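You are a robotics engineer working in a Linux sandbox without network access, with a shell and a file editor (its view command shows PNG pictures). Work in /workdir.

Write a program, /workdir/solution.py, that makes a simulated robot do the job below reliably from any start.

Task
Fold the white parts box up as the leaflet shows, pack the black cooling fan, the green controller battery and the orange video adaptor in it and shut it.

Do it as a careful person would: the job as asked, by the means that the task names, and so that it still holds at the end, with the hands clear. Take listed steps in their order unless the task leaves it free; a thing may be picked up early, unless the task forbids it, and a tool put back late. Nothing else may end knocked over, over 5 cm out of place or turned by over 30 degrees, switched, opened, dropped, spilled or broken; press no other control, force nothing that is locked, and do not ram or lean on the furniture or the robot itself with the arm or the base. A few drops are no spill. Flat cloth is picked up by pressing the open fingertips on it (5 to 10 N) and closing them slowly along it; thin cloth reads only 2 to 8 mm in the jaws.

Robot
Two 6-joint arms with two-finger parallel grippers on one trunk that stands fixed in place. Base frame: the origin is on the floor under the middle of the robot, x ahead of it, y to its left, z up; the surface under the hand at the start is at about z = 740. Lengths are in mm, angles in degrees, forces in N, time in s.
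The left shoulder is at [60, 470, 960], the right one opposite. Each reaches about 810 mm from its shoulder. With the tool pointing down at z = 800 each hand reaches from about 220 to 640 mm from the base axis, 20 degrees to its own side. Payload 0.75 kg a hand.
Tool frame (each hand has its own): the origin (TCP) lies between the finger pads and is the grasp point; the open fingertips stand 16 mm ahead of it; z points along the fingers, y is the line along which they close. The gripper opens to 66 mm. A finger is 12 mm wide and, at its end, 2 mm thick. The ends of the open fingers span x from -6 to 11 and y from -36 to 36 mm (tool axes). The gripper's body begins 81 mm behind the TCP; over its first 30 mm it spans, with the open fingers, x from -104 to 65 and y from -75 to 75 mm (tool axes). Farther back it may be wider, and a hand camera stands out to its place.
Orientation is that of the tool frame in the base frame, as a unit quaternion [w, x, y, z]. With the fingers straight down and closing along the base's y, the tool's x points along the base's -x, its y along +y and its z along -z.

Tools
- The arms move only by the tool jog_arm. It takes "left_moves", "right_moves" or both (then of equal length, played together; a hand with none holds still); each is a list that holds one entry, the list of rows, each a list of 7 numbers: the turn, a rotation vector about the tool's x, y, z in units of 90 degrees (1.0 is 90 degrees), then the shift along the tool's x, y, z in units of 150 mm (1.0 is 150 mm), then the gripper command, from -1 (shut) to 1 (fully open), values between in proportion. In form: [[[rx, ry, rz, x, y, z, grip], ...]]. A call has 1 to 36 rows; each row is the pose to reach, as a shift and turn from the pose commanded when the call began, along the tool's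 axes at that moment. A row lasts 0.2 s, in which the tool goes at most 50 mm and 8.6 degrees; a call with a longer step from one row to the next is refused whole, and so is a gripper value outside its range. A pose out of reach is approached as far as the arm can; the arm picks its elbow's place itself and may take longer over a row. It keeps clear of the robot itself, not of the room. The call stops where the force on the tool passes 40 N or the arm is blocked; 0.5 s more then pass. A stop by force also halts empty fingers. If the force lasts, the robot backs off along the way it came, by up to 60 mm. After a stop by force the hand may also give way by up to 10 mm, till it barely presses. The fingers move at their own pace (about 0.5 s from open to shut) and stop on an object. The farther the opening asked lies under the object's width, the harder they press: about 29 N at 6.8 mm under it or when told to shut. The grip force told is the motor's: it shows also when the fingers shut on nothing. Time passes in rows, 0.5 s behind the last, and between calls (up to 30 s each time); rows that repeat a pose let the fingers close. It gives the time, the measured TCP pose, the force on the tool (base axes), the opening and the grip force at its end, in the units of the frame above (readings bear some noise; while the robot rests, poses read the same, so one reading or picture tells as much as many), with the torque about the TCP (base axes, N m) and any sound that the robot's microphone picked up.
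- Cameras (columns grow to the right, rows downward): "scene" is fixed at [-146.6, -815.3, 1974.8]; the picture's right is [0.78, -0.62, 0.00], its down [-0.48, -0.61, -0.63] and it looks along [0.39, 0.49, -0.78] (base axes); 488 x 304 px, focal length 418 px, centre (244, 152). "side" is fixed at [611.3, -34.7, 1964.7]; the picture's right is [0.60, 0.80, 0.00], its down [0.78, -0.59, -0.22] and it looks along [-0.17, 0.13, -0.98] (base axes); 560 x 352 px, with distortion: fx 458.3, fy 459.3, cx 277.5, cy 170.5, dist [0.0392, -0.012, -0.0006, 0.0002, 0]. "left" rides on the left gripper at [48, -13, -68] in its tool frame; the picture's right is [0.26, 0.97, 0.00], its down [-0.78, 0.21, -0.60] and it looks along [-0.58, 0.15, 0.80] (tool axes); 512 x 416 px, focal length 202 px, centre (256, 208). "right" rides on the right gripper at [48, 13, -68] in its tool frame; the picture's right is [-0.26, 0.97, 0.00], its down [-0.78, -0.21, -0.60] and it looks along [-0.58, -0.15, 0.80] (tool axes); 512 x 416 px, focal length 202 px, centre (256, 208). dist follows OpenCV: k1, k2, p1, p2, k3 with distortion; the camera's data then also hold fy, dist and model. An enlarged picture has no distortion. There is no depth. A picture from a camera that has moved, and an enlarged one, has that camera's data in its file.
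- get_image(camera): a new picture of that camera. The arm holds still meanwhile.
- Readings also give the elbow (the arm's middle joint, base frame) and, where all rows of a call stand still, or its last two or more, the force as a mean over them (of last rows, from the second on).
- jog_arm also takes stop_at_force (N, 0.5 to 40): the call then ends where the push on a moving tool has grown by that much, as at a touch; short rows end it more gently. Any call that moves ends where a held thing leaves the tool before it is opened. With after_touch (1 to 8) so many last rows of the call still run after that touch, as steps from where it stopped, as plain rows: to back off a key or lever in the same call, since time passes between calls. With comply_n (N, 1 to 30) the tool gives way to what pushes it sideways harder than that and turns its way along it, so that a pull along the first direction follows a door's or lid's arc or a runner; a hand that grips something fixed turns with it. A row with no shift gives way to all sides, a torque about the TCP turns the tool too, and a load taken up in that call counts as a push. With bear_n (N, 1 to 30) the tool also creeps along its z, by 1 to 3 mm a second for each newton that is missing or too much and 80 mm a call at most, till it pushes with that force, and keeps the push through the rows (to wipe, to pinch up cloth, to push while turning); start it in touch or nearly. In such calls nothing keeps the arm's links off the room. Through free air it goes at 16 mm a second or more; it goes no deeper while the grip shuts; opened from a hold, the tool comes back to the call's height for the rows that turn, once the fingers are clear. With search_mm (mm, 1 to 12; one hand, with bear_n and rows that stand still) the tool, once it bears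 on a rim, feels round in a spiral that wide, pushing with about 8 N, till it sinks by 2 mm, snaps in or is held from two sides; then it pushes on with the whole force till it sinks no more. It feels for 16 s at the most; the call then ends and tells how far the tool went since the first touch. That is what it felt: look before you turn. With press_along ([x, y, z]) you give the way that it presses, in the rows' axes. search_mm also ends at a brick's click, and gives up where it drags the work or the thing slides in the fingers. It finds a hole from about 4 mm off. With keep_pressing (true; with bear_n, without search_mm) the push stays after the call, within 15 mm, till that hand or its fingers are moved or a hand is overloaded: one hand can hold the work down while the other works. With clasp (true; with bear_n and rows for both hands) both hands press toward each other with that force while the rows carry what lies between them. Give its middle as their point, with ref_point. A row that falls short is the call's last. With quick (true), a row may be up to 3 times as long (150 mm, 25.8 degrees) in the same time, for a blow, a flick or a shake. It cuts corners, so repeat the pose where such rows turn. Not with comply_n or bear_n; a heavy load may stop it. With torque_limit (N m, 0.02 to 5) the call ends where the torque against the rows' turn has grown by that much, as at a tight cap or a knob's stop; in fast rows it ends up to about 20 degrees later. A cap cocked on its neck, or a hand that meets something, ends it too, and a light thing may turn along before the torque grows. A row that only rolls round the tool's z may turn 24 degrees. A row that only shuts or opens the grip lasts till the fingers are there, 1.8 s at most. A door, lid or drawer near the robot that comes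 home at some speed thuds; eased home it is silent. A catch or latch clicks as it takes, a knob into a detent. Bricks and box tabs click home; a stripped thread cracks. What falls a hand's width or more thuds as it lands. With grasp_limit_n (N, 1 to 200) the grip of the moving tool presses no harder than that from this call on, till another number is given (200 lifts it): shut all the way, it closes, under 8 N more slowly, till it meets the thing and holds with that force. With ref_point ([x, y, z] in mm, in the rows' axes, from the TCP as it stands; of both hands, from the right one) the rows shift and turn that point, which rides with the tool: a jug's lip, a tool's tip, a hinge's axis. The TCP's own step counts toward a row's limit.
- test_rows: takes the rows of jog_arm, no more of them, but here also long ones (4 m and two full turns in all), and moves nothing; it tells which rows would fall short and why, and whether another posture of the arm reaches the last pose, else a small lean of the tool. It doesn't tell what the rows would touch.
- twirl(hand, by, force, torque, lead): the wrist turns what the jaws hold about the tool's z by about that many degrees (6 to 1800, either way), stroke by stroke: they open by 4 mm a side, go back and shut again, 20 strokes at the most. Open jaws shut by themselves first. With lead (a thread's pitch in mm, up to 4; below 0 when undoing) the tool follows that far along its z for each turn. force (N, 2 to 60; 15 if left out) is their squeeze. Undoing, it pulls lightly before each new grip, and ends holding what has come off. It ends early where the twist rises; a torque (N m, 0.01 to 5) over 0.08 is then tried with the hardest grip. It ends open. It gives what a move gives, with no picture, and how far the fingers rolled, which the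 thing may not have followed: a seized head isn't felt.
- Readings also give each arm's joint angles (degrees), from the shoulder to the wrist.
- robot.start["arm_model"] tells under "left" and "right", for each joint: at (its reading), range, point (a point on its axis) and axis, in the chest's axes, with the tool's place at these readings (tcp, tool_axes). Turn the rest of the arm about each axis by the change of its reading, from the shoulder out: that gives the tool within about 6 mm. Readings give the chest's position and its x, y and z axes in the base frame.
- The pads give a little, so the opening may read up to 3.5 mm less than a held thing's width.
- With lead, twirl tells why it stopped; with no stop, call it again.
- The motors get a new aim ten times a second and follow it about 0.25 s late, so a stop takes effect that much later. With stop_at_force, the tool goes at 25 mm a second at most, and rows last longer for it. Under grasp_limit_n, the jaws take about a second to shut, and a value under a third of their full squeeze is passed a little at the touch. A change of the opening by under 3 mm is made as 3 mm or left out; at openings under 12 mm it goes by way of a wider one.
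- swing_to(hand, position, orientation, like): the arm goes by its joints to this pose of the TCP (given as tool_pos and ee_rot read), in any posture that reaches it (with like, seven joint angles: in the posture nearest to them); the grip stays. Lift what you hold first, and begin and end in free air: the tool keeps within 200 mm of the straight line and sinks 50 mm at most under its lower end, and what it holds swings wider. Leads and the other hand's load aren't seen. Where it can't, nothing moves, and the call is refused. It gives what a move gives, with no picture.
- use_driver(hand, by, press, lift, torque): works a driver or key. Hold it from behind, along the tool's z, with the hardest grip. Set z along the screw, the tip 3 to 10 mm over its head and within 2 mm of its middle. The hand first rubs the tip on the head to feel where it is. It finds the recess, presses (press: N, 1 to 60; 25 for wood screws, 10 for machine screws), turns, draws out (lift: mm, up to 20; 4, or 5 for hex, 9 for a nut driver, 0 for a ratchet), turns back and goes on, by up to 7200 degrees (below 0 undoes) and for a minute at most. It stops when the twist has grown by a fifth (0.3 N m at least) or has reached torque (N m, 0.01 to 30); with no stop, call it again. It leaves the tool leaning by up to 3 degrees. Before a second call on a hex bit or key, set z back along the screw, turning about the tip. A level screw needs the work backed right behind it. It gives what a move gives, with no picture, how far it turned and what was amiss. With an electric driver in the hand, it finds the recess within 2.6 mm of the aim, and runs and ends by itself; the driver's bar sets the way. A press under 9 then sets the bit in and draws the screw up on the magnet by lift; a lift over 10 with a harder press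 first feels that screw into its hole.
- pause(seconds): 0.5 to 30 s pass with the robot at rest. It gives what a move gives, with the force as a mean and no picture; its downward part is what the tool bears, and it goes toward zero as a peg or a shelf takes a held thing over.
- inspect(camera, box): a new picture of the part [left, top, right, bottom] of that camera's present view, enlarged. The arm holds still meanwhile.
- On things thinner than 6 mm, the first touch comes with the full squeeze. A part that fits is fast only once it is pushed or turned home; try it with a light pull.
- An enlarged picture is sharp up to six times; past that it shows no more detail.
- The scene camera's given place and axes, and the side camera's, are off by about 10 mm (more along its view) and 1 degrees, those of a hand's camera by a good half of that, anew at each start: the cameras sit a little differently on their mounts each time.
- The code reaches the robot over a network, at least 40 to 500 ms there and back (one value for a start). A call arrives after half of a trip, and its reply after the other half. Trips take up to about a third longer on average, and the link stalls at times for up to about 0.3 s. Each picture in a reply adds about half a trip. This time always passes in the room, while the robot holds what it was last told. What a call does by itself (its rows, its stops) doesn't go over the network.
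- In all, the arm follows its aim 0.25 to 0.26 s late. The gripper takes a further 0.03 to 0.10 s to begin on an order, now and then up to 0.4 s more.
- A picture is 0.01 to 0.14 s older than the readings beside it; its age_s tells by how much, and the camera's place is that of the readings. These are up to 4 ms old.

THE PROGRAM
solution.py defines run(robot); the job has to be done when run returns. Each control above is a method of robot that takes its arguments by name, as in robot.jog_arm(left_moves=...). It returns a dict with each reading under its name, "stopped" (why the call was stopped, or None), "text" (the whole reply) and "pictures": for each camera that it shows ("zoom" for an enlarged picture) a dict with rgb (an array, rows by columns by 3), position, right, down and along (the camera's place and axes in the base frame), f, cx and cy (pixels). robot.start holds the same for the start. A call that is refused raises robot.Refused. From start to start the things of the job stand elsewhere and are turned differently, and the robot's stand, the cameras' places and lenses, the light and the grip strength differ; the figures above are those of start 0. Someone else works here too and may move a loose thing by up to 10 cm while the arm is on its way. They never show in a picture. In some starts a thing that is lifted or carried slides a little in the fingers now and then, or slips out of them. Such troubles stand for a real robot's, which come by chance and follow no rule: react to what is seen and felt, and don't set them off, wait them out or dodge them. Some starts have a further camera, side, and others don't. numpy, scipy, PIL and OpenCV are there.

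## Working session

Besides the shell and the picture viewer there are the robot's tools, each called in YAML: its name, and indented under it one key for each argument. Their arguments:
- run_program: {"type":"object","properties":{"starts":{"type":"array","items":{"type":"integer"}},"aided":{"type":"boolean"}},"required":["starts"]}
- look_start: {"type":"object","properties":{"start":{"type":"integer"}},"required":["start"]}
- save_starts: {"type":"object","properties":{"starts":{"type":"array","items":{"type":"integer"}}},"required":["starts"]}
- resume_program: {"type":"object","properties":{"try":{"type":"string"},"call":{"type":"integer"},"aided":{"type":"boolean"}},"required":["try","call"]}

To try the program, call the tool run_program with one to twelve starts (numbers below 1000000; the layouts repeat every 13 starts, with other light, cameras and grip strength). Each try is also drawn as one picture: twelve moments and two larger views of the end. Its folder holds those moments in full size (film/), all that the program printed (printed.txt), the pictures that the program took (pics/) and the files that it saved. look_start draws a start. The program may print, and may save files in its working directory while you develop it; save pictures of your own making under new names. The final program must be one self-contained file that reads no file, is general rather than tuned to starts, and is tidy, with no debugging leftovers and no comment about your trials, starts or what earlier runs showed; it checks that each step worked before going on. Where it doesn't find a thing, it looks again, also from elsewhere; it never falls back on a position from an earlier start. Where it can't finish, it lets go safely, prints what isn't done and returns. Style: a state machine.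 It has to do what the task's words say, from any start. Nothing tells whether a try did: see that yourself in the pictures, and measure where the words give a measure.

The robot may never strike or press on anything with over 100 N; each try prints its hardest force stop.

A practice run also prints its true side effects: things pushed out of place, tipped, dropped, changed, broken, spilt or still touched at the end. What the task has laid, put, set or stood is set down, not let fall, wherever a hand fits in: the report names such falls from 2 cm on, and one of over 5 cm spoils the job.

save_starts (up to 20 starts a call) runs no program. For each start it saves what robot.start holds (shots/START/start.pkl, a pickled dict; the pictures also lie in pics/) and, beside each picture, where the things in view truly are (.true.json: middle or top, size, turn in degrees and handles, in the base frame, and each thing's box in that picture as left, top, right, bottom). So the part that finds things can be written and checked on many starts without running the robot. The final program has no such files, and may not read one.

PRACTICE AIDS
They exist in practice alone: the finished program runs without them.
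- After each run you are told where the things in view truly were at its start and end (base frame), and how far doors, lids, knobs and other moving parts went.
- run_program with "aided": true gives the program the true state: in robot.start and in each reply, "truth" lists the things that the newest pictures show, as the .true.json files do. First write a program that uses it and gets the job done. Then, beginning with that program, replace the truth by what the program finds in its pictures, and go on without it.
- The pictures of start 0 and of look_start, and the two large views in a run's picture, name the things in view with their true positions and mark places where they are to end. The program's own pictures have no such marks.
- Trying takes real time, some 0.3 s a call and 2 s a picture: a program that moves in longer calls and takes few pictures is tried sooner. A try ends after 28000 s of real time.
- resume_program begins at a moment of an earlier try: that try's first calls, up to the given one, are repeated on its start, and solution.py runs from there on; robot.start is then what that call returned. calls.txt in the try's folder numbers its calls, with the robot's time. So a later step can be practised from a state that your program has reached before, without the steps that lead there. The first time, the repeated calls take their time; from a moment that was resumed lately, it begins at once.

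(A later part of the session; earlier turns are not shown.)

run_program:
  starts: [15,18,20,21,23,24,25,26,27,29,30,32]
  aided: true

```text
start 15: the program ran to its end; ended at 1799 s after 740 calls; force stops 0; side effects: none; picture: runs/103_start15/film.png
truly, at the start (base frame, mm): white parts box middle [539.0, 210.0, 741.0], turned 177.0 degrees; black cooling fan middle [321.0, 30.0, 748.0], turned 1.0 degrees; white parts box inside top [539.0, 208.0, 743.0], turned 177.0 degrees; green controller battery middle [417.0, -127.0, 748.0], turned 180.0 degrees; orange video adaptor middle [530.0, -217.0, 748.0], turned 173.0 degrees; white parts box right back ear middle [425.0, 116.0, 741.0], turned to 0.0 degrees (shut 90.0, open 0.0); white parts box right side middle [430.0, 215.0, 741.0], turned to 0.0 degrees (shut 90.0, open 0.0); white parts box right lid wing middle [431.0, 18.0, 741.0], turned to 0.0 degrees (shut 90.0, open 0.0); white parts box back wall middle [534.0, 110.0, 741.0], turned to -0.0 degrees (shut 90.0, open 0.0); white parts box right front ear middle [435.0, 316.0, 741.0], turned to -0.0 degrees (shut 90.0, open 0.0); white parts box lid middle [530.0, 16.0, 741.0], turned to 0.0 degrees (shut 90.0, open 0.0); white parts box front wall middle [543.0, 309.0, 741.0], turned to -0.0 degrees (shut 90.0, open 0.0); white parts box lid flap middle [526.0, -73.0, 741.0], turned to 0.0 degrees (shut 90.0, open 0.0); white parts box wall top middle [545.0, 335.0, 741.0], turned to -0.0 degrees (shut 90.0, open 0.0); white parts box left back ear middle [643.0, 106.0, 741.0], turned to 0.0 degrees (shut 90.0, open 0.0); white parts box inner wall middle [546.0, 360.0, 741.0], turned to 0.0 degrees (shut 90.0, open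 0.0)
truly, at the end (base frame, mm): white parts box middle [343.0, 13.0, 741.0], turned 5.0 degrees; black cooling fan middle [336.0, -13.0, 751.0], turned 4.0 degrees; white parts box inside top [343.0, 15.0, 743.0], turned 5.0 degrees; green controller battery middle [307.0, 42.0, 751.0], turned -85.0 degrees; orange video adaptor middle [370.0, 44.0, 751.0], turned -85.0 degrees; red test plug middle [445.0, -362.0, 745.0], turned 90.0 degrees; green test plug middle [415.0, -338.0, 745.0], turned 90.0 degrees; black test plug middle [535.0, -338.0, 745.0], turned 90.0 degrees; blue test plug middle [565.0, -362.0, 745.0], turned 90.0 degrees; orange test plug middle [595.0, -354.0, 745.0], turned 90.0 degrees
truly, parts that move: white parts box right back ear turns from 90 (shut) to 0 (open) degrees: 0 at the start, -20.3 to 145 on the way, 89.3 at the end; white parts box right side turns from 90 (shut) to 0 (open) degrees: 0 at the start, 0 to 144.2 on the way, 89.5 at the end; white parts box right lid wing turns from 90 (shut) to 0 (open) degrees: 0 at the start, 0 to 156.6 on the way, 88.7 at the end; white parts box back wall turns from 90 (shut) to 0 (open) degrees: -0 at the start, -0.8 to 90.6 on the way, 87.2 at the end; white parts box right front ear turns from 90 (shut) to 0 (open) degrees: -0 at the start, -20 to 132 on the way, 89.6 at the end; white parts box lid turns from 90 (shut) to 0 (open) degrees: 0 at the start, -1.1 to 93.3 on the way, 93.3 at the end; white parts box front wall turns from 90 (shut) to 0 (open) degrees: -0 at the start, -0.3 to 93.9 on the way, 89.4 at the end; white parts box lid flap turns from 90 (shut) to 0 (open) degrees: 0 at the start, -0.1 to 122.5 on the way, 86.3 at the end

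start 18: the program ran to its end; ended at 1419 s after 545 calls; force stops 0; side effects: none; picture: runs/103_start18/film.png
truly, at the start (base frame, mm): white parts box middle [320.0, 125.0, 741.0], turned -9.0 degrees; black cooling fan middle [499.0, -278.0, 748.0], turned 163.0 degrees; white parts box inside top [321.0, 126.0, 743.0], turned -9.0 degrees; green controller battery middle [363.0, -153.0, 748.0], turned 65.0 degrees; orange video adaptor middle [566.0, -123.0, 748.0], turned -4.0 degrees; white parts box front wall middle [306.0, 26.0, 741.0], turned to -0.0 degrees (shut 90.0, open 0.0); white parts box left side middle [212.0, 141.0, 741.0], turned to 0.0 degrees (shut 90.0, open 0.0); white parts box wall top middle [302.0, 1.0, 741.0], turned to -0.0 degrees (shut 90.0, open 0.0); white parts box left front ear middle [197.0, 40.0, 741.0], turned to -0.0 degrees (shut 90.0, open 0.0); white parts box inner wall middle [298.0, -24.0, 741.0], turned to 0.0 degrees (shut 90.0, open 0.0); green test plug middle [415.0, -388.0, 745.0], turned 90.0 degrees; white parts box back wall middle [335.0, 223.0, 741.0], turned to -0.0 degrees (shut 90.0, open 0.0); white parts box right side middle [428.0, 108.0, 741.0], turned to 0.0 degrees (shut 90.0, open 0.0); white parts box right front ear middle [413.0, 8.0, 741.0], turned to -0.0 degrees (shut 90.0, open 0.0); white parts box left back ear middle [227.0, 238.0, 741.0], turned to 0.0 degrees (shut 90.0, open 0.0); red test plug middle [445.0, -412.0, 745.0], turned 90.0 degrees
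truly, at the end (base frame, mm): white parts box middle [378.0, -17.0, 741.0], turned -2.0 degrees; black cooling fan middle [369.0, -45.0, 751.0], turned 179.0 degrees; white parts box inside top [378.0, -15.0, 743.0], turned -2.0 degrees; green controller battery middle [347.0, 19.0, 751.0], turned 89.0 degrees; orange video adaptor middle [409.0, 17.0, 751.0], turned 89.0 degrees; green test plug middle [415.0, -388.0, 745.0], turned 90.0 degrees; white test plug middle [505.0, -396.0, 745.0], turned 90.0 degrees; blue test plug middle [565.0, -412.0, 745.0], turned 90.0 degrees; orange test plug middle [595.0, -404.0, 745.0], turned 90.0 degrees
truly, parts that move: white parts box front wall turns from 90 (shut) to 0 (open) degrees: -0 at the start, -0.4 to 92.1 on the way, 89.4 at the end; white parts box left side turns from 90 (shut) to 0 (open) degrees: 0 at the start, 0 to 146.8 on the way, 89.4 at the end; white parts box wall top turns from 90 (shut) to 0 (open) degrees: -0 at the start, -0.5 to 100.9 on the way, 80.8 at the end; white parts box left front ear turns from 90 (shut) to 0 (open) degrees: -0 at the start, -28 to 137.7 on the way, 89.6 at the end; white parts box inner wall turns from 90 (shut) to 0 (open) degrees: 0 at the start, 0 to 108 on the way, 98.2 at the end; white parts box back wall turns from 90 (shut) to 0 (open) degrees: -0 at the start, -0.8 to 90.6 on the way, 88.6 at the end; white parts box right side turns from 90 (shut) to 0 (open) degrees: 0 at the start, 0 to 147.1 on the way, 89.4 at the end; white parts box right front ear turns from 90 (shut) to 0 (open) degrees: -0 at the start, -29.3 to 144.2 on the way, 89.6 at the end

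start 20: the program ran to its end; ended at 1477 s after 598 calls; force stops 0; side effects: none; picture: runs/103_start20/film.png
truly, at the start (base frame, mm): white parts box middle [442.0, 172.0, 741.0], turned -20.0 degrees; black cooling fan middle [515.0, -194.0, 748.0], turned -61.0 degrees; white parts box inside top [442.0, 173.0, 743.0], turned -20.0 degrees; green controller battery middle [436.0, -111.0, 748.0], turned 60.0 degrees; orange video adaptor middle [602.0, -276.0, 748.0], turned 136.0 degrees; white parts box left front ear middle [304.0, 113.0, 741.0], turned to -0.0 degrees (shut 90.0, open 0.0); white parts box front wall middle [408.0, 78.0, 741.0], turned to -0.0 degrees (shut 90.0, open 0.0); white parts box wall top middle [399.0, 54.0, 741.0], turned to 0.0 degrees (shut 90.0, open 0.0); white parts box inner wall middle [390.0, 30.0, 741.0], turned to 0.0 degrees (shut 90.0, open 0.0); white parts box left side middle [339.0, 209.0, 741.0], turned to 0.0 degrees (shut 90.0, open 0.0); green test plug middle [415.0, -388.0, 745.0], turned 90.0 degrees; yellow test plug middle [475.0, -404.0, 745.0], turned 90.0 degrees; white test plug middle [505.0, -396.0, 745.0], turned 90.0 degrees; red test plug middle [445.0, -412.0, 745.0], turned 90.0 degrees; white parts box right front ear middle [509.0, 39.0, 741.0], turned to -0.0 degrees (shut 90.0, open 0.0); white parts box left back ear middle [373.0, 302.0, 741.0], turned to 0.0 degrees (shut 90.0, open 0.0)
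truly, at the end (base frame, mm): white parts box middle [358.0, -11.0, 741.0], turned 5.0 degrees; black cooling fan middle [352.0, -39.0, 751.0], turned 5.0 degrees; white parts box inside top [357.0, -10.0, 743.0], turned 5.0 degrees; green controller battery middle [326.0, 17.0, 751.0], turned 94.0 degrees; orange video adaptor middle [385.0, 17.0, 751.0], turned -85.0 degrees; green test plug middle [415.0, -388.0, 745.0], turned 90.0 degrees; red test plug middle [445.0, -412.0, 745.0], turned 90.0 degrees; yellow test plug middle [475.0, -404.0, 745.0], turned 90.0 degrees; white test plug middle [505.0, -396.0, 745.0], turned 90.0 degrees; black test plug middle [535.0, -388.0, 745.0], turned 90.0 degrees; blue test plug middle [565.0, -412.0, 745.0], turned 90.0 degrees; orange test plug middle [595.0, -404.0, 745.0], turned 90.0 degrees
truly, parts that move: white parts box left front ear turns from 90 (shut) to 0 (open) degrees: -0 at the start, -22.9 to 143.9 on the way, 89.6 at the end; white parts box front wall turns from 90 (shut) to 0 (open) degrees: -0 at the start, -0.3 to 93.3 on the way, 89.4 at the end; white parts box wall top turns from 90 (shut) to 0 (open) degrees: 0 at the start, -0.5 to 108.1 on the way, 85.2 at the end; white parts box inner wall turns from 90 (shut) to 0 (open) degrees: 0 at the start, 0 to 109.8 on the way, 93.8 at the end; white parts box left side turns from 90 (shut) to 0 (open) degrees: 0 at the start, 0 to 144.4 on the way, 89.5 at the end; white parts box right front ear turns from 90 (shut) to 0 (open) degrees: -0 at the start, -26.6 to 142.2 on the way, 89.6 at the end; white parts box left back ear turns from 90 (shut) to 0 (open) degrees: 0 at the start, -22.9 to 140.4 on the way, 89.5 at the end; white parts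 box right side turns from 90 (shut) to 0 (open) degrees: 0 at the start, -0.1 to 145.8 on the way, 89.5 at the end

start 21: the program ran to its end; ended at 1383 s after 477 calls; force stops 0; side effects: none; picture: runs/103_start21/film.png
truly, at the start (base frame, mm): white parts box middle [325.0, 141.0, 741.0], turned -12.0 degrees; black cooling fan middle [436.0, -206.0, 748.0], turned -54.0 degrees; white parts box inside top [326.0, 142.0, 743.0], turned -12.0 degrees; green controller battery middle [543.0, -187.0, 748.0], turned 55.0 degrees; orange video adaptor middle [508.0, -40.0, 748.0], turned 64.0 degrees; white parts box front wall middle [306.0, 44.0, 741.0], turned to -0.0 degrees (shut 90.0, open 0.0); white parts box wall top middle [300.0, 18.0, 741.0], turned to -0.0 degrees (shut 90.0, open 0.0); white parts box right front ear middle [412.0, 19.0, 741.0], turned to -0.0 degrees (shut 90.0, open 0.0); white parts box inner wall middle [295.0, -7.0, 741.0], turned to 0.0 degrees (shut 90.0, open 0.0); white parts box right side middle [432.0, 119.0, 741.0], turned to 0.0 degrees (shut 90.0, open 0.0); white parts box left front ear middle [198.0, 63.0, 741.0], turned to -0.0 degrees (shut 90.0, open 0.0); white parts box left side middle [218.0, 163.0, 741.0], turned to 0.0 degrees (shut 90.0, open 0.0); white parts box back wall middle [345.0, 238.0, 741.0], turned to -0.0 degrees (shut 90.0, open 0.0); white parts box right back ear middle [452.0, 216.0, 741.0], turned to 0.0 degrees (shut 90.0, open 0.0); white parts box left back ear middle [238.0, 259.0, 741.0], turned to 0.0 degrees (shut 90.0, open 0.0); white parts box lid middle [364.0, 330.0, 741.0], turned to 0.0 degrees (shut 90.0, open 0.0)
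truly, at the end (base frame, mm): white parts box middle [327.0, 0.0, 742.0], turned 2.0 degrees; black cooling fan middle [436.0, -206.0, 748.0], turned -54.0 degrees; white parts box inside top [327.0, 1.0, 743.0], turned 2.0 degrees; green controller battery middle [543.0, -187.0, 748.0], turned 55.0 degrees; orange video adaptor middle [508.0, -40.0, 748.0], turned 64.0 degrees; red test plug middle [445.0, -362.0, 745.0], turned 90.0 degrees; green test plug middle [415.0, -338.0, 745.0], turned 90.0 degrees; yellow test plug middle [475.0, -354.0, 745.0], turned 90.0 degrees; white parts box lid flap middle [320.0, 275.0, 756.0], turned to 53.5 degrees (shut 90.0, open 0.0); blue test plug middle [565.0, -362.0, 745.0], turned 90.0 degrees; orange test plug middle [595.0, -354.0, 745.0], turned 90.0 degrees; white parts box right lid wing middle [404.0, 198.0, 759.0], turned to 90.4 degrees (shut 90.0, open 0.0); white parts box left lid wing middle [239.0, 193.0, 759.0], turned to 86.5 degrees (shut 90.0, open 0.0); white parts box lid middle [322.0, 193.0, 741.0], turned to 0.0 degrees (shut 90.0, open 0.0)
truly, parts that move: white parts box front wall turns from 90 (shut) to 0 (open) degrees: -0 at the start, -0.4 to 93.2 on the way, 89.5 at the end; white parts box wall top turns from 90 (shut) to 0 (open) degrees: -0 at the start, -0.5 to 85.2 on the way, 77.6 at the end; white parts box right front ear turns from 90 (shut) to 0 (open) degrees: -0 at the start, -25.5 to 142.5 on the way, 89.6 at the end; white parts box inner wall turns from 90 (shut) to 0 (open) degrees: 0 at the start, -0.1 to 110.3 on the way, 101.3 at the end; white parts box right side turns from 90 (shut) to 0 (open) degrees: 0 at the start, 0 to 145.8 on the way, 88.6 at the end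; white parts box left front ear turns from 90 (shut) to 0 (open) degrees: -0 at the start, -6.5 to 129.6 on the way, 89.6 at the end; white parts box left side turns from 90 (shut) to 0 (open) degrees: 0 at the start, 0 to 139.1 on the way, 88.6 at the end; white parts box back wall turns from 90 (shut) to 0 (open) degrees: -0 at the start, -0.3 to 3.2 on the way, -0 at the end
Not done: stopped while folding the back wall up: raising the back wall did not work in 3 tries

start 23: the program ran to its end; ended at 1115 s after 420 calls; force stops 1, the hardest at 40 N; side effects: none; picture: runs/103_start23/film.png
truly, at the start (base frame, mm): white parts box middle [524.0, 217.0, 741.0], turned 15.0 degrees; black cooling fan middle [529.0, -227.0, 748.0], turned 99.0 degrees; white parts box inside top [524.0, 219.0, 743.0], turned 15.0 degrees; green controller battery middle [368.0, -110.0, 748.0], turned -175.0 degrees; orange video adaptor middle [650.0, -187.0, 748.0], turned 102.0 degrees; white parts box left side middle [419.0, 188.0, 741.0], turned to 0.0 degrees (shut 90.0, open 0.0); white parts box left front ear middle [446.0, 90.0, 741.0], turned to -0.0 degrees (shut 90.0, open 0.0); green test plug middle [415.0, -338.0, 745.0], turned 90.0 degrees; white parts box left back ear middle [393.0, 283.0, 741.0], turned to 0.0 degrees (shut 90.0, open 0.0); red test plug middle [445.0, -362.0, 745.0], turned 90.0 degrees; yellow test plug middle [475.0, -354.0, 745.0], turned 90.0 degrees; white test plug middle [505.0, -346.0, 745.0], turned 90.0 degrees; white parts box front wall middle [551.0, 121.0, 741.0], turned to -0.0 degrees (shut 90.0, open 0.0); white parts box wall top middle [557.0, 96.0, 741.0], turned to 0.0 degrees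 (shut 90.0, open 0.0); white parts box inner wall middle [564.0, 72.0, 741.0], turned to 0.0 degrees (shut 90.0, open 0.0); black test plug middle [535.0, -338.0, 745.0], turned 90.0 degrees
truly, at the end (base frame, mm): white parts box middle [332.0, 13.0, 742.0], turned -4.0 degrees; black cooling fan middle [529.0, -227.0, 748.0], turned 99.0 degrees; white parts box inside top [332.0, 14.0, 743.0], turned -4.0 degrees; green controller battery middle [300.0, -324.0, 748.0], turned -90.0 degrees; orange video adaptor middle [335.0, -239.0, 748.0], turned 66.0 degrees; red test plug middle [445.0, -362.0, 745.0], turned 90.0 degrees; green test plug middle [415.0, -338.0, 745.0], turned 90.0 degrees; yellow test plug middle [475.0, -354.0, 745.0], turned 90.0 degrees; white parts box lid flap middle [353.0, 295.0, 742.0], turned to 0.4 degrees (shut 90.0, open 0.0); white test plug middle [505.0, -346.0, 745.0], turned 90.0 degrees; black test plug middle [535.0, -338.0, 745.0], turned 90.0 degrees; blue test plug middle [565.0, -362.0, 745.0], turned 90.0 degrees; white parts box left lid wing middle [248.0, 216.0, 742.0], turned to 0.9 degrees (shut 90.0, open 0.0); white parts box lid middle [346.0, 205.0, 741.0], turned to 0.1 degrees (shut 90.0, open 0.0); orange test plug middle [595.0, -354.0, 745.0], turned 90.0 degrees; white parts box right lid wing middle [429.0, 202.0, 759.0], turned to 89.2 degrees (shut 90.0, open 0.0)
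truly, parts that move: white parts box left side turns from 90 (shut) to 0 (open) degrees: 0 at the start, 0 to 142.6 on the way, 88.7 at the end; white parts box left front ear turns from 90 (shut) to 0 (open) degrees: -0 at the start, -18.1 to 142.9 on the way, 89.6 at the end; white parts box left back ear turns from 90 (shut) to 0 (open) degrees: 0 at the start, -18.1 to 143.3 on the way, 80.1 at the end; white parts box front wall turns from 90 (shut) to 0 (open) degrees: -0 at the start, -0.6 to 94.4 on the way, 89.4 at the end; white parts box wall top turns from 90 (shut) to 0 (open) degrees: 0 at the start, -0.1 to 110.2 on the way, 81 at the end; white parts box inner wall turns from 90 (shut) to 0 (open) degrees: 0 at the start, -0.1 to 108.8 on the way, 98 at the end; white parts box lid flap turns from 90 (shut) to 0 (open) degrees: 0 at the start, 0 to 0.4 on the way, 0.4 at the end; white parts box left lid wing turns from 90 (shut) to 0 (open) degrees: 0 at the start, 0 to 0.9 on the way, 0.9 at the end
Not done: stopped while folding the lid's wings and flap in: dev stop

start 24: the program ran to its end; ended at 1479 s after 561 calls; force stops 0; side effects: none; picture: runs/103_start24/film.png
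truly, at the start (base frame, mm): white parts box middle [409.0, 289.0, 741.0], turned 160.0 degrees; black cooling fan middle [467.0, -140.0, 748.0], turned 143.0 degrees; white parts box inside top [409.0, 287.0, 743.0], turned 160.0 degrees; green controller battery middle [550.0, -66.0, 748.0], turned 37.0 degrees; orange video adaptor middle [574.0, -245.0, 748.0], turned -19.0 degrees; white parts box left side middle [512.0, 252.0, 741.0], turned to 0.0 degrees (shut 90.0, open 0.0); white parts box front wall middle [443.0, 383.0, 741.0], turned to -0.0 degrees (shut 90.0, open 0.0); white parts box wall top middle [452.0, 407.0, 741.0], turned to -0.0 degrees (shut 90.0, open 0.0); white parts box left front ear middle [546.0, 348.0, 741.0], turned to -0.0 degrees (shut 90.0, open 0.0); white parts box back wall middle [375.0, 196.0, 741.0], turned to -0.0 degrees (shut 90.0, open 0.0); white parts box inner wall middle [460.0, 431.0, 741.0], turned to 0.0 degrees (shut 90.0, open 0.0); white parts box left back ear middle [478.0, 159.0, 741.0], turned to 0.0 degrees (shut 90.0, open 0.0); white parts box right side middle [306.0, 326.0, 741.0], turned to 0.0 degrees (shut 90.0, open 0.0); white parts box right front ear middle [341.0, 422.0, 741.0], turned to -0.0 degrees (shut 90.0, open 0.0); white parts box right back ear middle [273.0, 233.0, 741.0], turned to 0.0 degrees (shut 90.0, open 0.0); white parts box lid flap middle [313.0, 23.0, 741.0], turned to 0.0 degrees (shut 90.0, open 0.0)
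truly, at the end (base frame, mm): white parts box middle [365.0, -18.0, 741.0], turned 4.0 degrees; black cooling fan middle [358.0, -44.0, 751.0], turned -175.0 degrees; white parts box inside top [365.0, -17.0, 743.0], turned 4.0 degrees; green controller battery middle [332.0, 10.0, 751.0], turned 95.0 degrees; orange video adaptor middle [393.0, 18.0, 751.0], turned 94.0 degrees; red test plug middle [445.0, -362.0, 745.0], turned 90.0 degrees; green test plug middle [415.0, -338.0, 745.0], turned 90.0 degrees; yellow test plug middle [475.0, -354.0, 745.0], turned 90.0 degrees; white test plug middle [505.0, -346.0, 745.0], turned 90.0 degrees; black test plug middle [535.0, -338.0, 745.0], turned 90.0 degrees; blue test plug middle [565.0, -362.0, 745.0], turned 90.0 degrees; orange test plug middle [595.0, -354.0, 745.0], turned 90.0 degrees
truly, parts that move: white parts box left side turns from 90 (shut) to 0 (open) degrees: 0 at the start, 0 to 146 on the way, 89.5 at the end; white parts box front wall turns from 90 (shut) to 0 (open) degrees: -0 at the start, -1.2 to 90.6 on the way, 89.5 at the end; white parts box wall top turns from 90 (shut) to 0 (open) degrees: -0 at the start, -0 to 100.8 on the way, 79.9 at the end; white parts box left front ear turns from 90 (shut) to 0 (open) degrees: -0 at the start, -27.2 to 134.4 on the way, 89.6 at the end; white parts box back wall turns from 90 (shut) to 0 (open) degrees: -0 at the start, -0.4 to 90.6 on the way, 87.3 at the end; white parts box inner wall turns from 90 (shut) to 0 (open) degrees: 0 at the start, 0 to 108.7 on the way, 99 at the end; white parts box left back ear turns from 90 (shut) to 0 (open) degrees: 0 at the start, -27.2 to 148.2 on the way, 89.5 at the end; white parts box right side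 turns from 90 (shut) to 0 (open) degrees: 0 at the start, 0 to 142.6 on the way, 89.5 at the end

start 25: the program ran to its end; ended at 1267 s after 479 calls; force stops 0; side effects: none; picture: runs/103_start25/film.png
truly, at the start (base frame, mm): white parts box middle [437.0, 334.0, 741.0], turned 157.0 degrees; black cooling fan middle [386.0, -158.0, 748.0], turned 108.0 degrees; white parts box inside top [437.0, 333.0, 743.0], turned 157.0 degrees; green controller battery middle [338.0, -29.0, 748.0], turned -59.0 degrees; orange video adaptor middle [622.0, -200.0, 748.0], turned -114.0 degrees; white parts box back wall middle [398.0, 243.0, 741.0], turned to -0.0 degrees (shut 90.0, open 0.0); white parts box lid middle [361.0, 157.0, 741.0], turned to 0.0 degrees (shut 90.0, open 0.0); white parts box right back ear middle [298.0, 287.0, 741.0], turned to 0.0 degrees (shut 90.0, open 0.0); white parts box right lid wing middle [269.0, 193.0, 741.0], turned to 0.0 degrees (shut 90.0, open 0.0); white parts box left back ear middle [499.0, 201.0, 741.0], turned to 0.0 degrees (shut 90.0, open 0.0); white parts box right side middle [337.0, 377.0, 741.0], turned to 0.0 degrees (shut 90.0, open 0.0); white parts box left lid wing middle [451.0, 115.0, 741.0], turned to 0.0 degrees (shut 90.0, open 0.0); white parts box lid flap middle [326.0, 75.0, 741.0], turned to 0.0 degrees (shut 90.0, open 0.0); white parts box left side middle [538.0, 291.0, 741.0], turned to 0.0 degrees (shut 90.0, open 0.0); white parts box front wall middle [477.0, 426.0, 741.0], turned to -0.0 degrees (shut 90.0, open 0.0); white parts box right front ear middle [377.0, 471.0, 741.0], turned to -0.0 degrees (shut 90.0, open 0.0)
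truly, at the end (base frame, mm): white parts box middle [348.0, 18.0, 742.0], turned -14.0 degrees; black cooling fan middle [386.0, -158.0, 748.0], turned 108.0 degrees; white parts box inside top [348.0, 20.0, 743.0], turned -14.0 degrees; green controller battery middle [461.0, -228.0, 748.0], turned -91.0 degrees; orange video adaptor middle [326.0, -260.0, 748.0], turned -91.0 degrees; red test plug middle [445.0, -312.0, 745.0], turned 90.0 degrees; white parts box lid flap middle [418.0, 292.0, 742.0], turned to 0.2 degrees (shut 90.0, open 0.0); green test plug middle [415.0, -288.0, 745.0], turned 90.0 degrees; yellow test plug middle [475.0, -304.0, 745.0], turned 90.0 degrees; white parts box left lid wing middle [301.0, 233.0, 742.0], turned to 0.5 degrees (shut 90.0, open 0.0); white test plug middle [505.0, -296.0, 745.0], turned 90.0 degrees; black test plug middle [535.0, -288.0, 745.0], turned 90.0 degrees; white parts box lid middle [396.0, 206.0, 741.0], turned to 0.2 degrees (shut 90.0, open 0.0); blue test plug middle [565.0, -312.0, 745.0], turned 90.0 degrees
truly, parts that move: white parts box back wall turns from 90 (shut) to 0 (open) degrees: -0 at the start, -0.4 to 5 on the way, -0.2 at the end; white parts box lid turns from 90 (shut) to 0 (open) degrees: 0 at the start, -0.1 to 0.4 on the way, 0.2 at the end; white parts box right back ear turns from 90 (shut) to 0 (open) degrees: 0 at the start, -7.8 to 142.6 on the way, 79.9 at the end; white parts box right lid wing turns from 90 (shut) to 0 (open) degrees: 0 at the start, 0 to 1.1 on the way, 1.1 at the end; white parts box left back ear turns from 90 (shut) to 0 (open) degrees: 0 at the start, -19.5 to 144.5 on the way, 81.7 at the end; white parts box right side turns from 90 (shut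) to 0 (open) degrees: 0 at the start, 0 to 139.8 on the way, 83 at the end; white parts box left lid wing turns from 90 (shut) to 0 (open) degrees: 0 at the start, 0 to 0.5 on the way, 0.5 at the end; white parts box lid flap turns from 90 (shut) to 0 (open) degrees: 0 at the start, 0 to 0.2 on the way, 0.2 at the end
Not done: stopped while rolling the inner wall in: rolling the wall in did not work in 3 tries

start 26: the program ran to its end; ended at 1861 s after 592 calls; force stops 2, the hardest at 40 N; side effects: none; picture: runs/103_start26/film.png
truly, at the start (base frame, mm): white parts box middle [420.0, 224.0, 741.0], turned 10.0 degrees; black cooling fan middle [400.0, -43.0, 748.0], turned 25.0 degrees; white parts box inside top [420.0, 226.0, 743.0], turned 10.0 degrees; green controller battery middle [548.0, 32.0, 748.0], turned -80.0 degrees; orange video adaptor middle [495.0, -71.0, 748.0], turned 175.0 degrees; white parts box back wall middle [403.0, 322.0, 741.0], turned to -0.0 degrees (shut 90.0, open 0.0); white parts box left back ear middle [296.0, 303.0, 741.0], turned to 0.0 degrees (shut 90.0, open 0.0); white parts box lid middle [387.0, 415.0, 741.0], turned to 0.0 degrees (shut 90.0, open 0.0); white parts box left lid wing middle [289.0, 401.0, 741.0], turned to 0.0 degrees (shut 90.0, open 0.0); white parts box inner wall middle [445.0, 76.0, 741.0], turned to 0.0 degrees (shut 90.0, open 0.0); white parts box left side middle [312.0, 206.0, 741.0], turned to 0.0 degrees (shut 90.0, open 0.0); white parts box left front ear middle [330.0, 106.0, 741.0], turned to -0.0 degrees (shut 90.0, open 0.0); white parts box wall top middle [441.0, 101.0, 741.0], turned to -0.0 degrees (shut 90.0, open 0.0); white parts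 box right back ear middle [511.0, 340.0, 741.0], turned to 0.0 degrees (shut 90.0, open 0.0); white parts box right lid wing middle [485.0, 434.0, 741.0], turned to 0.0 degrees (shut 90.0, open 0.0); white parts box front wall middle [437.0, 126.0, 741.0], turned to -0.0 degrees (shut 90.0, open 0.0)
truly, at the end (base frame, mm): white parts box middle [338.0, -13.0, 742.0], turned 4.0 degrees; black cooling fan middle [335.0, -241.0, 748.0], turned 1.0 degrees; white parts box inside top [338.0, -11.0, 743.0], turned 4.0 degrees; green controller battery middle [426.0, -208.0, 748.0], turned -89.0 degrees; orange video adaptor middle [495.0, -71.0, 748.0], turned 175.0 degrees; red test plug middle [445.0, -312.0, 745.0], turned 90.0 degrees; green test plug middle [415.0, -288.0, 745.0], turned 90.0 degrees; yellow test plug middle [475.0, -304.0, 745.0], turned 90.0 degrees; white parts box lid flap middle [320.0, 259.0, 758.0], turned to 64.4 degrees (shut 90.0, open 0.0); white test plug middle [505.0, -296.0, 745.0], turned 90.0 degrees; black test plug middle [535.0, -288.0, 745.0], turned 90.0 degrees; blue test plug middle [565.0, -312.0, 745.0], turned 90.0 degrees; orange test plug middle [595.0, -304.0, 745.0], turned 90.0 degrees; white parts box right lid wing middle [407.0, 188.0, 759.0], turned to 89.3 degrees (shut 90.0, open 0.0)
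truly, parts that move: white parts box back wall turns from 90 (shut) to 0 (open) degrees: -0 at the start, -0.6 to 2.3 on the way, -0 at the end; white parts box left back ear turns from 90 (shut) to 0 (open) degrees: 0 at the start, -18.8 to 145 on the way, 81.5 at the end; white parts box lid turns from 90 (shut) to 0 (open) degrees: 0 at the start, -0.1 to 0.5 on the way, 0 at the end; white parts box left lid wing turns from 90 (shut) to 0 (open) degrees: 0 at the start, 0 to 149.4 on the way, 86.8 at the end; white parts box inner wall turns from 90 (shut) to 0 (open) degrees: 0 at the start, -0.1 to 109.1 on the way, 98.2 at the end; white parts box left side turns from 90 (shut) to 0 (open) degrees: 0 at the start, 0 to 144.7 on the way, 89.1 at the end; white parts box left front ear turns from 90 (shut) to 0 (open) degrees: -0 at the start, -18.5 to 142.3 on the way, 89.6 at the end; white parts box wall top turns from 90 (shut) to 0 (open) degrees: -0 at the start, -0.7 to 102.7 on the way, 80.8 at the end
Not done: stopped while folding the back wall up: raising the back wall did not work in 3 tries

start 27: the program ran to its end; ended at 1540 s after 610 calls; force stops 0; side effects: none; picture: runs/103_start27/film.png
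truly, at the start (base frame, mm): white parts box middle [445.0, 84.0, 741.0], turned 8.0 degrees; black cooling fan middle [330.0, -191.0, 748.0], turned -58.0 degrees; white parts box inside top [445.0, 86.0, 743.0], turned 8.0 degrees; green controller battery middle [455.0, -177.0, 748.0], turned 96.0 degrees; orange video adaptor middle [597.0, -122.0, 748.0], turned -104.0 degrees; white parts box left back ear middle [323.0, 167.0, 741.0], turned to 0.0 degrees (shut 90.0, open 0.0); white parts box left side middle [337.0, 69.0, 741.0], turned to 0.0 degrees (shut 90.0, open 0.0); white parts box back wall middle [431.0, 183.0, 741.0], turned to -0.0 degrees (shut 90.0, open 0.0); white parts box left lid wing middle [319.0, 265.0, 741.0], turned to 0.0 degrees (shut 90.0, open 0.0); green test plug middle [415.0, -338.0, 745.0], turned 90.0 degrees; white parts box left front ear middle [351.0, -32.0, 741.0], turned to -0.0 degrees (shut 90.0, open 0.0); white parts box inner wall middle [466.0, -65.0, 741.0], turned to 0.0 degrees (shut 90.0, open 0.0); white parts box lid middle [418.0, 276.0, 741.0], turned to 0.0 degrees (shut 90.0, open 0.0); red test plug middle [445.0, -362.0, 745.0], turned 90.0 degrees; white parts box front wall middle [459.0, -14.0, 741.0], turned to -0.0 degrees (shut 90.0, open 0.0); yellow test plug middle [475.0, -354.0, 745.0], turned 90.0 degrees
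truly, at the end (base frame, mm): white parts box middle [388.0, -38.0, 741.0], turned 4.0 degrees; black cooling fan middle [380.0, -66.0, 751.0], turned -86.0 degrees; white parts box inside top [388.0, -36.0, 743.0], turned 4.0 degrees; green controller battery middle [353.0, -10.0, 751.0], turned 94.0 degrees; orange video adaptor middle [414.0, -9.0, 751.0], turned -86.0 degrees; red test plug middle [445.0, -362.0, 745.0], turned 90.0 degrees; green test plug middle [415.0, -338.0, 745.0], turned 90.0 degrees; yellow test plug middle [475.0, -354.0, 745.0], turned 90.0 degrees; white test plug middle [505.0, -346.0, 745.0], turned 90.0 degrees; black test plug middle [535.0, -338.0, 745.0], turned 90.0 degrees; blue test plug middle [565.0, -362.0, 745.0], turned 90.0 degrees; orange test plug middle [595.0, -354.0, 745.0], turned 90.0 degrees
truly, parts that move: white parts box left back ear turns from 90 (shut) to 0 (open) degrees: 0 at the start, -19.2 to 144.4 on the way, 89.6 at the end; white parts box left side turns from 90 (shut) to 0 (open) degrees: 0 at the start, 0 to 143.1 on the way, 89.6 at the end; white parts box back wall turns from 90 (shut) to 0 (open) degrees: -0 at the start, -0.4 to 90.6 on the way, 87.4 at the end; white parts box left lid wing turns from 90 (shut) to 0 (open) degrees: 0 at the start, 0 to 156.7 on the way, 89.3 at the end; white parts box left front ear turns from 90 (shut) to 0 (open) degrees: -0 at the start, -19.2 to 132.8 on the way, 89.6 at the end; white parts box inner wall turns from 90 (shut) to 0 (open) degrees: 0 at the start, -0.1 to 110.2 on the way, 97.1 at the end; white parts box lid turns from 90 (shut) to 0 (open) degrees: 0 at the start, -0.4 to 95 on the way, 95 at the end; white parts box front wall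 turns from 90 (shut) to 0 (open) degrees: -0 at the start, -0.3 to 92.8 on the way, 89.4 at the end

start 29: the program ran to its end; ended at 1839 s after 658 calls; force stops 0; side effects: none; picture: runs/103_start29/film.png
truly, at the start (base frame, mm): white parts box middle [308.0, 171.0, 741.0], turned -13.0 degrees; black cooling fan middle [280.0, -77.0, 748.0], turned -96.0 degrees; white parts box inside top [309.0, 173.0, 743.0], turned -13.0 degrees; green controller battery middle [512.0, -174.0, 748.0], turned -41.0 degrees; orange video adaptor middle [547.0, 8.0, 748.0], turned 144.0 degrees; white parts box back wall middle [331.0, 268.0, 741.0], turned to -0.0 degrees (shut 90.0, open 0.0); white parts box right back ear middle [437.0, 243.0, 741.0], turned to 0.0 degrees (shut 90.0, open 0.0); white parts box right side middle [415.0, 146.0, 741.0], turned to 0.0 degrees (shut 90.0, open 0.0); white parts box lid middle [352.0, 359.0, 741.0], turned to 0.0 degrees (shut 90.0, open 0.0); white parts box left back ear middle [225.0, 292.0, 741.0], turned to 0.0 degrees (shut 90.0, open 0.0); white parts box right lid wing middle [449.0, 340.0, 741.0], turned to 0.0 degrees (shut 90.0, open 0.0); white parts box left side middle [202.0, 196.0, 741.0], turned to 0.0 degrees (shut 90.0, open 0.0); white parts box left lid wing middle [256.0, 385.0, 741.0], turned to 0.0 degrees (shut 90.0, open 0.0); white parts box front wall middle [286.0, 74.0, 741.0], turned to -0.0 degrees (shut 90.0, open 0.0); white parts box inner wall middle [274.0, 24.0, 741.0], turned to 0.0 degrees (shut 90.0, open 0.0); white parts box right front ear middle [392.0, 47.0, 741.0], turned to -0.0 degrees (shut 90.0, open 0.0)
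truly, at the end (base frame, mm): white parts box middle [368.0, -2.0, 741.0], turned 5.0 degrees; black cooling fan middle [362.0, -28.0, 751.0], turned 4.0 degrees; white parts box inside top [367.0, 0.0, 743.0], turned 5.0 degrees; green controller battery middle [334.0, 26.0, 751.0], turned 95.0 degrees; orange video adaptor middle [395.0, 38.0, 751.0], turned 96.0 degrees; red test plug middle [445.0, -362.0, 745.0], turned 90.0 degrees; green test plug middle [415.0, -338.0, 745.0], turned 90.0 degrees; yellow test plug middle [475.0, -354.0, 745.0], turned 90.0 degrees; white test plug middle [505.0, -346.0, 745.0], turned 90.0 degrees; black test plug middle [535.0, -338.0, 745.0], turned 90.0 degrees; blue test plug middle [565.0, -362.0, 745.0], turned 90.0 degrees; orange test plug middle [595.0, -354.0, 745.0], turned 90.0 degrees
truly, parts that move: white parts box back wall turns from 90 (shut) to 0 (open) degrees: -0 at the start, -0.4 to 90.6 on the way, 88.2 at the end; white parts box right back ear turns from 90 (shut) to 0 (open) degrees: 0 at the start, -28 to 139.5 on the way, 89.4 at the end; white parts box right side turns from 90 (shut) to 0 (open) degrees: 0 at the start, 0 to 146.8 on the way, 89.1 at the end; white parts box lid turns from 90 (shut) to 0 (open) degrees: 0 at the start, -0.9 to 91.9 on the way, 91.9 at the end; white parts box left back ear turns from 90 (shut) to 0 (open) degrees: 0 at the start, -16.5 to 143.1 on the way, 89.4 at the end; white parts box right lid wing turns from 90 (shut) to 0 (open) degrees: 0 at the start, 0 to 158.2 on the way, 90.5 at the end; white parts box left side turns from 90 (shut) to 0 (open) degrees: 0 at the start, 0 to 142 on the way, 89.1 at the end; white parts box left lid wing turns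 from 90 (shut) to 0 (open) degrees: 0 at the start, 0 to 154.8 on the way, 89.2 at the end

start 30: the program ran to its end; ended at 1612 s after 618 calls; force stops 0; side effects: none; picture: runs/103_start30/film.png
truly, at the start (base frame, mm): white parts box middle [379.0, 241.0, 741.0], turned 158.0 degrees; black cooling fan middle [487.0, -197.0, 748.0], turned -34.0 degrees; white parts box inside top [378.0, 239.0, 743.0], turned 158.0 degrees; green controller battery middle [595.0, -99.0, 748.0], turned -70.0 degrees; orange video adaptor middle [350.0, -213.0, 748.0], turned 66.0 degrees; white parts box back wall middle [341.0, 149.0, 741.0], turned to -0.0 degrees (shut 90.0, open 0.0); white parts box right side middle [278.0, 283.0, 741.0], turned to 0.0 degrees (shut 90.0, open 0.0); white parts box left side middle [480.0, 199.0, 741.0], turned to 0.0 degrees (shut 90.0, open 0.0); white parts box right back ear middle [241.0, 191.0, 741.0], turned to 0.0 degrees (shut 90.0, open 0.0); white parts box left back ear middle [442.0, 108.0, 741.0], turned to 0.0 degrees (shut 90.0, open 0.0); white parts box front wall middle [417.0, 333.0, 741.0], turned to -0.0 degrees (shut 90.0, open 0.0); white parts box lid flap middle [271.0, -21.0, 741.0], turned to 0.0 degrees (shut 90.0, open 0.0); white parts box lid middle [305.0, 62.0, 741.0], turned to 0.0 degrees (shut 90.0, open 0.0); white parts box wall top middle [427.0, 356.0, 741.0], turned to -0.0 degrees (shut 90.0, open 0.0); white parts box right front ear middle [317.0, 376.0, 741.0], turned to -0.0 degrees (shut 90.0, open 0.0); white parts box left front ear middle [519.0, 293.0, 741.0], turned to -0.0 degrees (shut 90.0, open 0.0)
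truly, at the end (base frame, mm): white parts box middle [359.0, -47.0, 741.0], turned -1.0 degrees; black cooling fan middle [354.0, -77.0, 751.0], turned 0.0 degrees; green controller battery middle [330.0, -12.0, 751.0], turned -91.0 degrees; orange video adaptor middle [393.0, -12.0, 751.0], turned 89.0 degrees; green test plug middle [415.0, -388.0, 745.0], turned 90.0 degrees; red test plug middle [445.0, -412.0, 745.0], turned 90.0 degrees; yellow test plug middle [475.0, -404.0, 745.0], turned 90.0 degrees; white test plug middle [505.0, -396.0, 745.0], turned 90.0 degrees; black test plug middle [535.0, -388.0, 745.0], turned 90.0 degrees; blue test plug middle [565.0, -412.0, 745.0], turned 90.0 degrees; orange test plug middle [595.0, -404.0, 745.0], turned 90.0 degrees
truly, parts that move: white parts box back wall turns from 90 (shut) to 0 (open) degrees: -0 at the start, -0.4 to 90.6 on the way, 87.4 at the end; white parts box right side turns from 90 (shut) to 0 (open) degrees: 0 at the start, 0 to 141.7 on the way, 89.7 at the end; white parts box left side turns from 90 (shut) to 0 (open) degrees: 0 at the start, 0 to 146.1 on the way, 89.7 at the end; white parts box right back ear turns from 90 (shut) to 0 (open) degrees: 0 at the start, -11.8 to 142.3 on the way, 89.6 at the end; white parts box left back ear turns from 90 (shut) to 0 (open) degrees: 0 at the start, -27.6 to 147.6 on the way, 89.6 at the end; white parts box front wall turns from 90 (shut) to 0 (open) degrees: -0 at the start, -0.2 to 93.3 on the way, 89.5 at the end; white parts box lid flap turns from 90 (shut) to 0 (open) degrees: 0 at the start, 0 to 112.5 on the way, 84.4 at the end; white parts box lid turns from 90 (shut) to 0 (open) degrees: 0 at the start, -1 to 95.3 on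 the way, 95.3 at the end

start 32: the program ran to its end; ended at 1447 s after 591 calls; force stops 0; side effects: none; picture: runs/103_start32/film.png
truly, at the start (base frame, mm): white parts box middle [438.0, 322.0, 741.0], turned 6.0 degrees; black cooling fan middle [612.0, 115.0, 748.0], turned 32.0 degrees; white parts box inside top [437.0, 323.0, 743.0], turned 6.0 degrees; green controller battery middle [503.0, 26.0, 748.0], turned -79.0 degrees; orange video adaptor middle [541.0, -106.0, 748.0], turned -148.0 degrees; white parts box back wall middle [428.0, 420.0, 741.0], turned to 0.0 degrees (shut 90.0, open 0.0); white parts box left side middle [329.0, 311.0, 741.0], turned to 0.0 degrees (shut 90.0, open 0.0); white parts box left back ear middle [320.0, 409.0, 741.0], turned to 0.0 degrees (shut 90.0, open 0.0); white parts box lid middle [419.0, 514.0, 741.0], turned to 0.0 degrees (shut 90.0, open 0.0); white parts box front wall middle [447.0, 223.0, 741.0], turned to -0.0 degrees (shut 90.0, open 0.0); white parts box left lid wing middle [320.0, 507.0, 741.0], turned to 0.0 degrees (shut 90.0, open 0.0); white parts box right back ear middle [536.0, 430.0, 741.0], turned to 0.0 degrees (shut 90.0, open 0.0); white parts box right side middle [546.0, 332.0, 741.0], turned to 0.0 degrees (shut 90.0, open 0.0); white parts box left front ear middle [339.0, 210.0, 741.0], turned to -0.0 degrees (shut 90.0, open 0.0); white parts box wall top middle [450.0, 197.0, 741.0], turned to 0.0 degrees (shut 90.0, open 0.0); white parts box inner wall middle [452.0, 172.0, 741.0], turned to 0.0 degrees (shut 90.0, open 0.0)
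truly, at the end (base frame, mm): white parts box middle [356.0, -42.0, 741.0], turned 10.0 degrees; black cooling fan middle [351.0, -68.0, 751.0], turned 10.0 degrees; white parts box inside top [356.0, -40.0, 743.0], turned 10.0 degrees; green controller battery middle [318.0, -15.0, 751.0], turned -80.0 degrees; orange video adaptor middle [379.0, -10.0, 751.0], turned -80.0 degrees; red test plug middle [445.0, -262.0, 745.0], turned 90.0 degrees; green test plug middle [415.0, -238.0, 745.0], turned 90.0 degrees; yellow test plug middle [475.0, -254.0, 745.0], turned 90.0 degrees; white test plug middle [505.0, -246.0, 745.0], turned 90.0 degrees
truly, parts that move: white parts box back wall turns from 90 (shut) to 0 (open) degrees: 0 at the start, -0.4 to 90.6 on the way, 87.3 at the end; white parts box left side turns from 90 (shut) to 0 (open) degrees: 0 at the start, 0 to 140.8 on the way, 89.5 at the end; white parts box left back ear turns from 90 (shut) to 0 (open) degrees: 0 at the start, -13.3 to 143.9 on the way, 89.6 at the end; white parts box lid turns from 90 (shut) to 0 (open) degrees: 0 at the start, -0.8 to 94.6 on the way, 94.6 at the end; white parts box front wall turns from 90 (shut) to 0 (open) degrees: -0 at the start, -0.3 to 92.8 on the way, 89.5 at the end; white parts box left lid wing turns from 90 (shut) to 0 (open) degrees: 0 at the start, 0 to 155.9 on the way, 88.9 at the end; white parts box right back ear turns from 90 (shut) to 0 (open) degrees: 0 at the start, -27.7 to 141 on the way, 89.6 at the end; white parts box right side turns from 90 (shut) to 0 (open) degrees: 0 at the start, 0 to 145.8 on the way, 89.5 at the end
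```

```bash
cd /workdir; for s in 21 26; do echo "== $s"; awk '/STATE raise_back/ {f=1} f' runs/103_start$s/log.txt | grep -v -E "STATE|items" | sed -e 's/  */ /g; s/\[ /[/g; s/front ear/fe/g; s/back ear/be/g; s/, 74[012]\]/]/' | cut -c1-150 | head -24; done; echo; for s in 15 18 20 24 27 29 30 32; do grep -E -e "--- raise|lifted" runs/103_start$s/log.txt | sed -e 's/  */ /g; s/\[ /[/g; s/front ear/fe/g; s/back ear/be/g; s/, 74[012]\]/]/' | cut -c1-120; done
```

```text
== 21
1354s MISHAP there is no place for the box where it can be worked on
1366s see #472 n562 0.88 d[-0.5 -0.3] -0.8 
1366s MISHAP there is no place for the box where it can be worked on
1372s see #474 n608 0.89 d[0.2 1.7] -1.0 inner=179-5 flap=54+6 
1372s MISHAP there is no place for the box where it can be worked on
1377s see #476 n644 0.84 d[0.9 0. ] -0.5 inner=179-8 flap=54+6 
== 26
1810s MISHAP the box cannot be brought to where it can be worked on
1824s see #583 n367 0.82 d[-5.2 0.5] 0.5 WRONG
1824s MISHAP the box cannot be brought to where it can be worked on
1836s see #587 n297 0.72 d[-3.2 1.5] 0.2 REJECTED []
1845s see #589 n473 0.81 d[-2.1 2.4] 0.2 
1845s MISHAP there is no place for the box where it can be worked on
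1854s see #591 n579 0.89 d[-2.8 1.9] 0.2 

1538s #644 --- raise (-1, 1) -1: [397, 6] -5 
1564s #653 lifted: [396, 6] -5 be+=82 be-=83 back=17 wing-=90 | l e[-1.7 1.7 -0.9] F[-6 9 0] w30.4 g0.0 || e[1. 3.2 0.5]
1170s #441 --- raise (-1, 1) -1: [376, -14] -2 
1194s #451 lifted: [377, -12] -1 back=18 | l e[0. -0.8 -0.3] F[-5 8 -1] w30.0 g0.1 || e[-1.9 0.5 -0.3] F[-1 -2 19]
1167s #470 --- raise (-1, 1) -1: [337, -2] -23 
1190s #479 lifted: [337, -2] -23 back=17 wing-=89 | l e[0.8 0.3 0.4] F[0 -1 -6] w30.0 g0.1 || e[0.6 2. -0.5] F[1 1 19]
1188s #442 --- raise (-1, 1) -1: [360, -3] -21 
1223s #454 lifted: [360, -1] -21 back=18 | l e[-0.7 -0.6 -0.2] F[1 -1 -6] w29.9 g0.1 || e[-1.6 1.6 -0.6] F[1 2 20]
1313s #524 --- raise (-1, 1) -1: [389, -20] 3 
1338s #533 lifted: [390, -19] 3 be+=84 back=20 wing-=89 | l e[-0.8 -0. -1.9] F[-5 8 -1] w29.6 g0.0 || e[-1.6 0.9 -0.3] F
1556s #551 --- raise (-1, 1) -1: [351, 3] -23 
1589s #561 lifted: [351, 5] -22 be+=82 back=18 | l e[0. 1.6 1.6] F[1 -1 -6] w29.9 g0.0 || e[-0.3 0.1 -1.1] F[-1 -1 17]
1358s #513 --- raise (-1, 1) -1: [362, -32] -1 
1382s #522 lifted: [362, -32] -1 be+=84 be-=84 back=18 | l e[1.1 0.3 -2.4] F[-4 7 0] w29.6 g0.1 || e[0.1 1.6 0.3] F[-1 0
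1204s #495 --- raise (-1, 1) -1: [387, -1] 9 
1227s #505 lifted: [389, 2] 9 back=18 wing-=89 | l e[-1.5 2.9 -2.1] F[-6 10 0] w30.3 g0.1 || e[-1.7 1.1 -0.3] F[-1 -1 16
```

```bash
cd /workdir; grep -E "MISHAP|CRASH" runs/103_start*/log.txt | cut -c1-150; echo; tail -32 runs/103_start23/log.txt | grep -v -E "STATE|A inside|released" | sed -e 's/  */ /g; s/\[ /[/g; s/front ear/fe/g; s/back ear/be/g; s/, 74[012]\]/]/' | cut -c1-170
```

```text
runs/103_start21/log.txt:1354s MISHAP there is no place for the box where it can be worked on
runs/103_start21/log.txt:1366s MISHAP there is no place for the box where it can be worked on
runs/103_start21/log.txt:1372s MISHAP there is no place for the box where it can be worked on
runs/103_start23/log.txt:175s MISHAP stopped in row 7 (left hand): the force on the tool passed its limit at 40 N (the readings are from after the sto
runs/103_start23/log.txt:1087s MISHAP there is no place for the box where it can be worked on
runs/103_start23/log.txt:1094s MISHAP there is no place for the box where it can be worked on
runs/103_start23/log.txt:1100s MISHAP there is no place for the box where it can be worked on
runs/103_start23/log.txt:1106s MISHAP there is no place for the box where it can be worked on
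runs/103_start24/log.txt:1053s MISHAP there is no place for the box where it can be worked on
runs/103_start26/log.txt:1810s MISHAP the box cannot be brought to where it can be worked on
runs/103_start26/log.txt:1824s MISHAP the box cannot be brought to where it can be worked on
runs/103_start26/log.txt:1845s MISHAP there is no place for the box where it can be worked on

1029s see #391 n482 0.85 d[-0.4 0.5] -0.8 wing+=61-0 
1035s see #393 hov n367 0.86 d[0.8 1.1] -0.7 
1035s #393 --- wing+ left 1 at 61: [348, 10] -7 
1039s #395 nudged: [347, 9] -7 | l e[0.4 0.2 0.1] F[11 -7 -6] w54.2 g0.0
1050s planned 151 inside 37.1 w 19.1
1050s #398 folded: [344, 10] -6 wing+=150 | l e[-2.1 1.7 -1.3] F[6 -3 16] w16.0 g0.0
1060s see #402 n389 0.88 d[-0.3 0.7] -0.2 wing+=85-0 
1064s see #404 hov n338 0.79 d[1.3 0.9] 0.3 
1064s #404 --- wing+ left 1 at 84: [339, 12] -6 
1068s #406 nudged: [337, 11] -5 | l e[0.5 0.5 -0.3] F[11 -6 -5] w39.1 g0.0
1076s planned 154 inside 37.1 w 17.6
1076s #409 folded: [336, 11] -5 wing+=157 | l e[-2.4 0.5 -1.4] F[7 -2 17] w14.6 g0.1
1087s see #413 n419 0.82 d[-0.2 0.5] -0.8 wing+=89-0 
1087s MISHAP there is no place for the box where it can be worked on
1094s see #415 n489 0.91 d[-0.4 1.6] -0.5 
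1094s MISHAP there is no place for the box where it can be worked on
1100s see #417 n448 0.89 d[0.7 0.8] -0.7 
1100s MISHAP there is no place for the box where it can be worked on
1106s see #419 n447 0.84 d[0.9 1.5] -0.8 
1106s MISHAP there is no place for the box where it can be worked on
```

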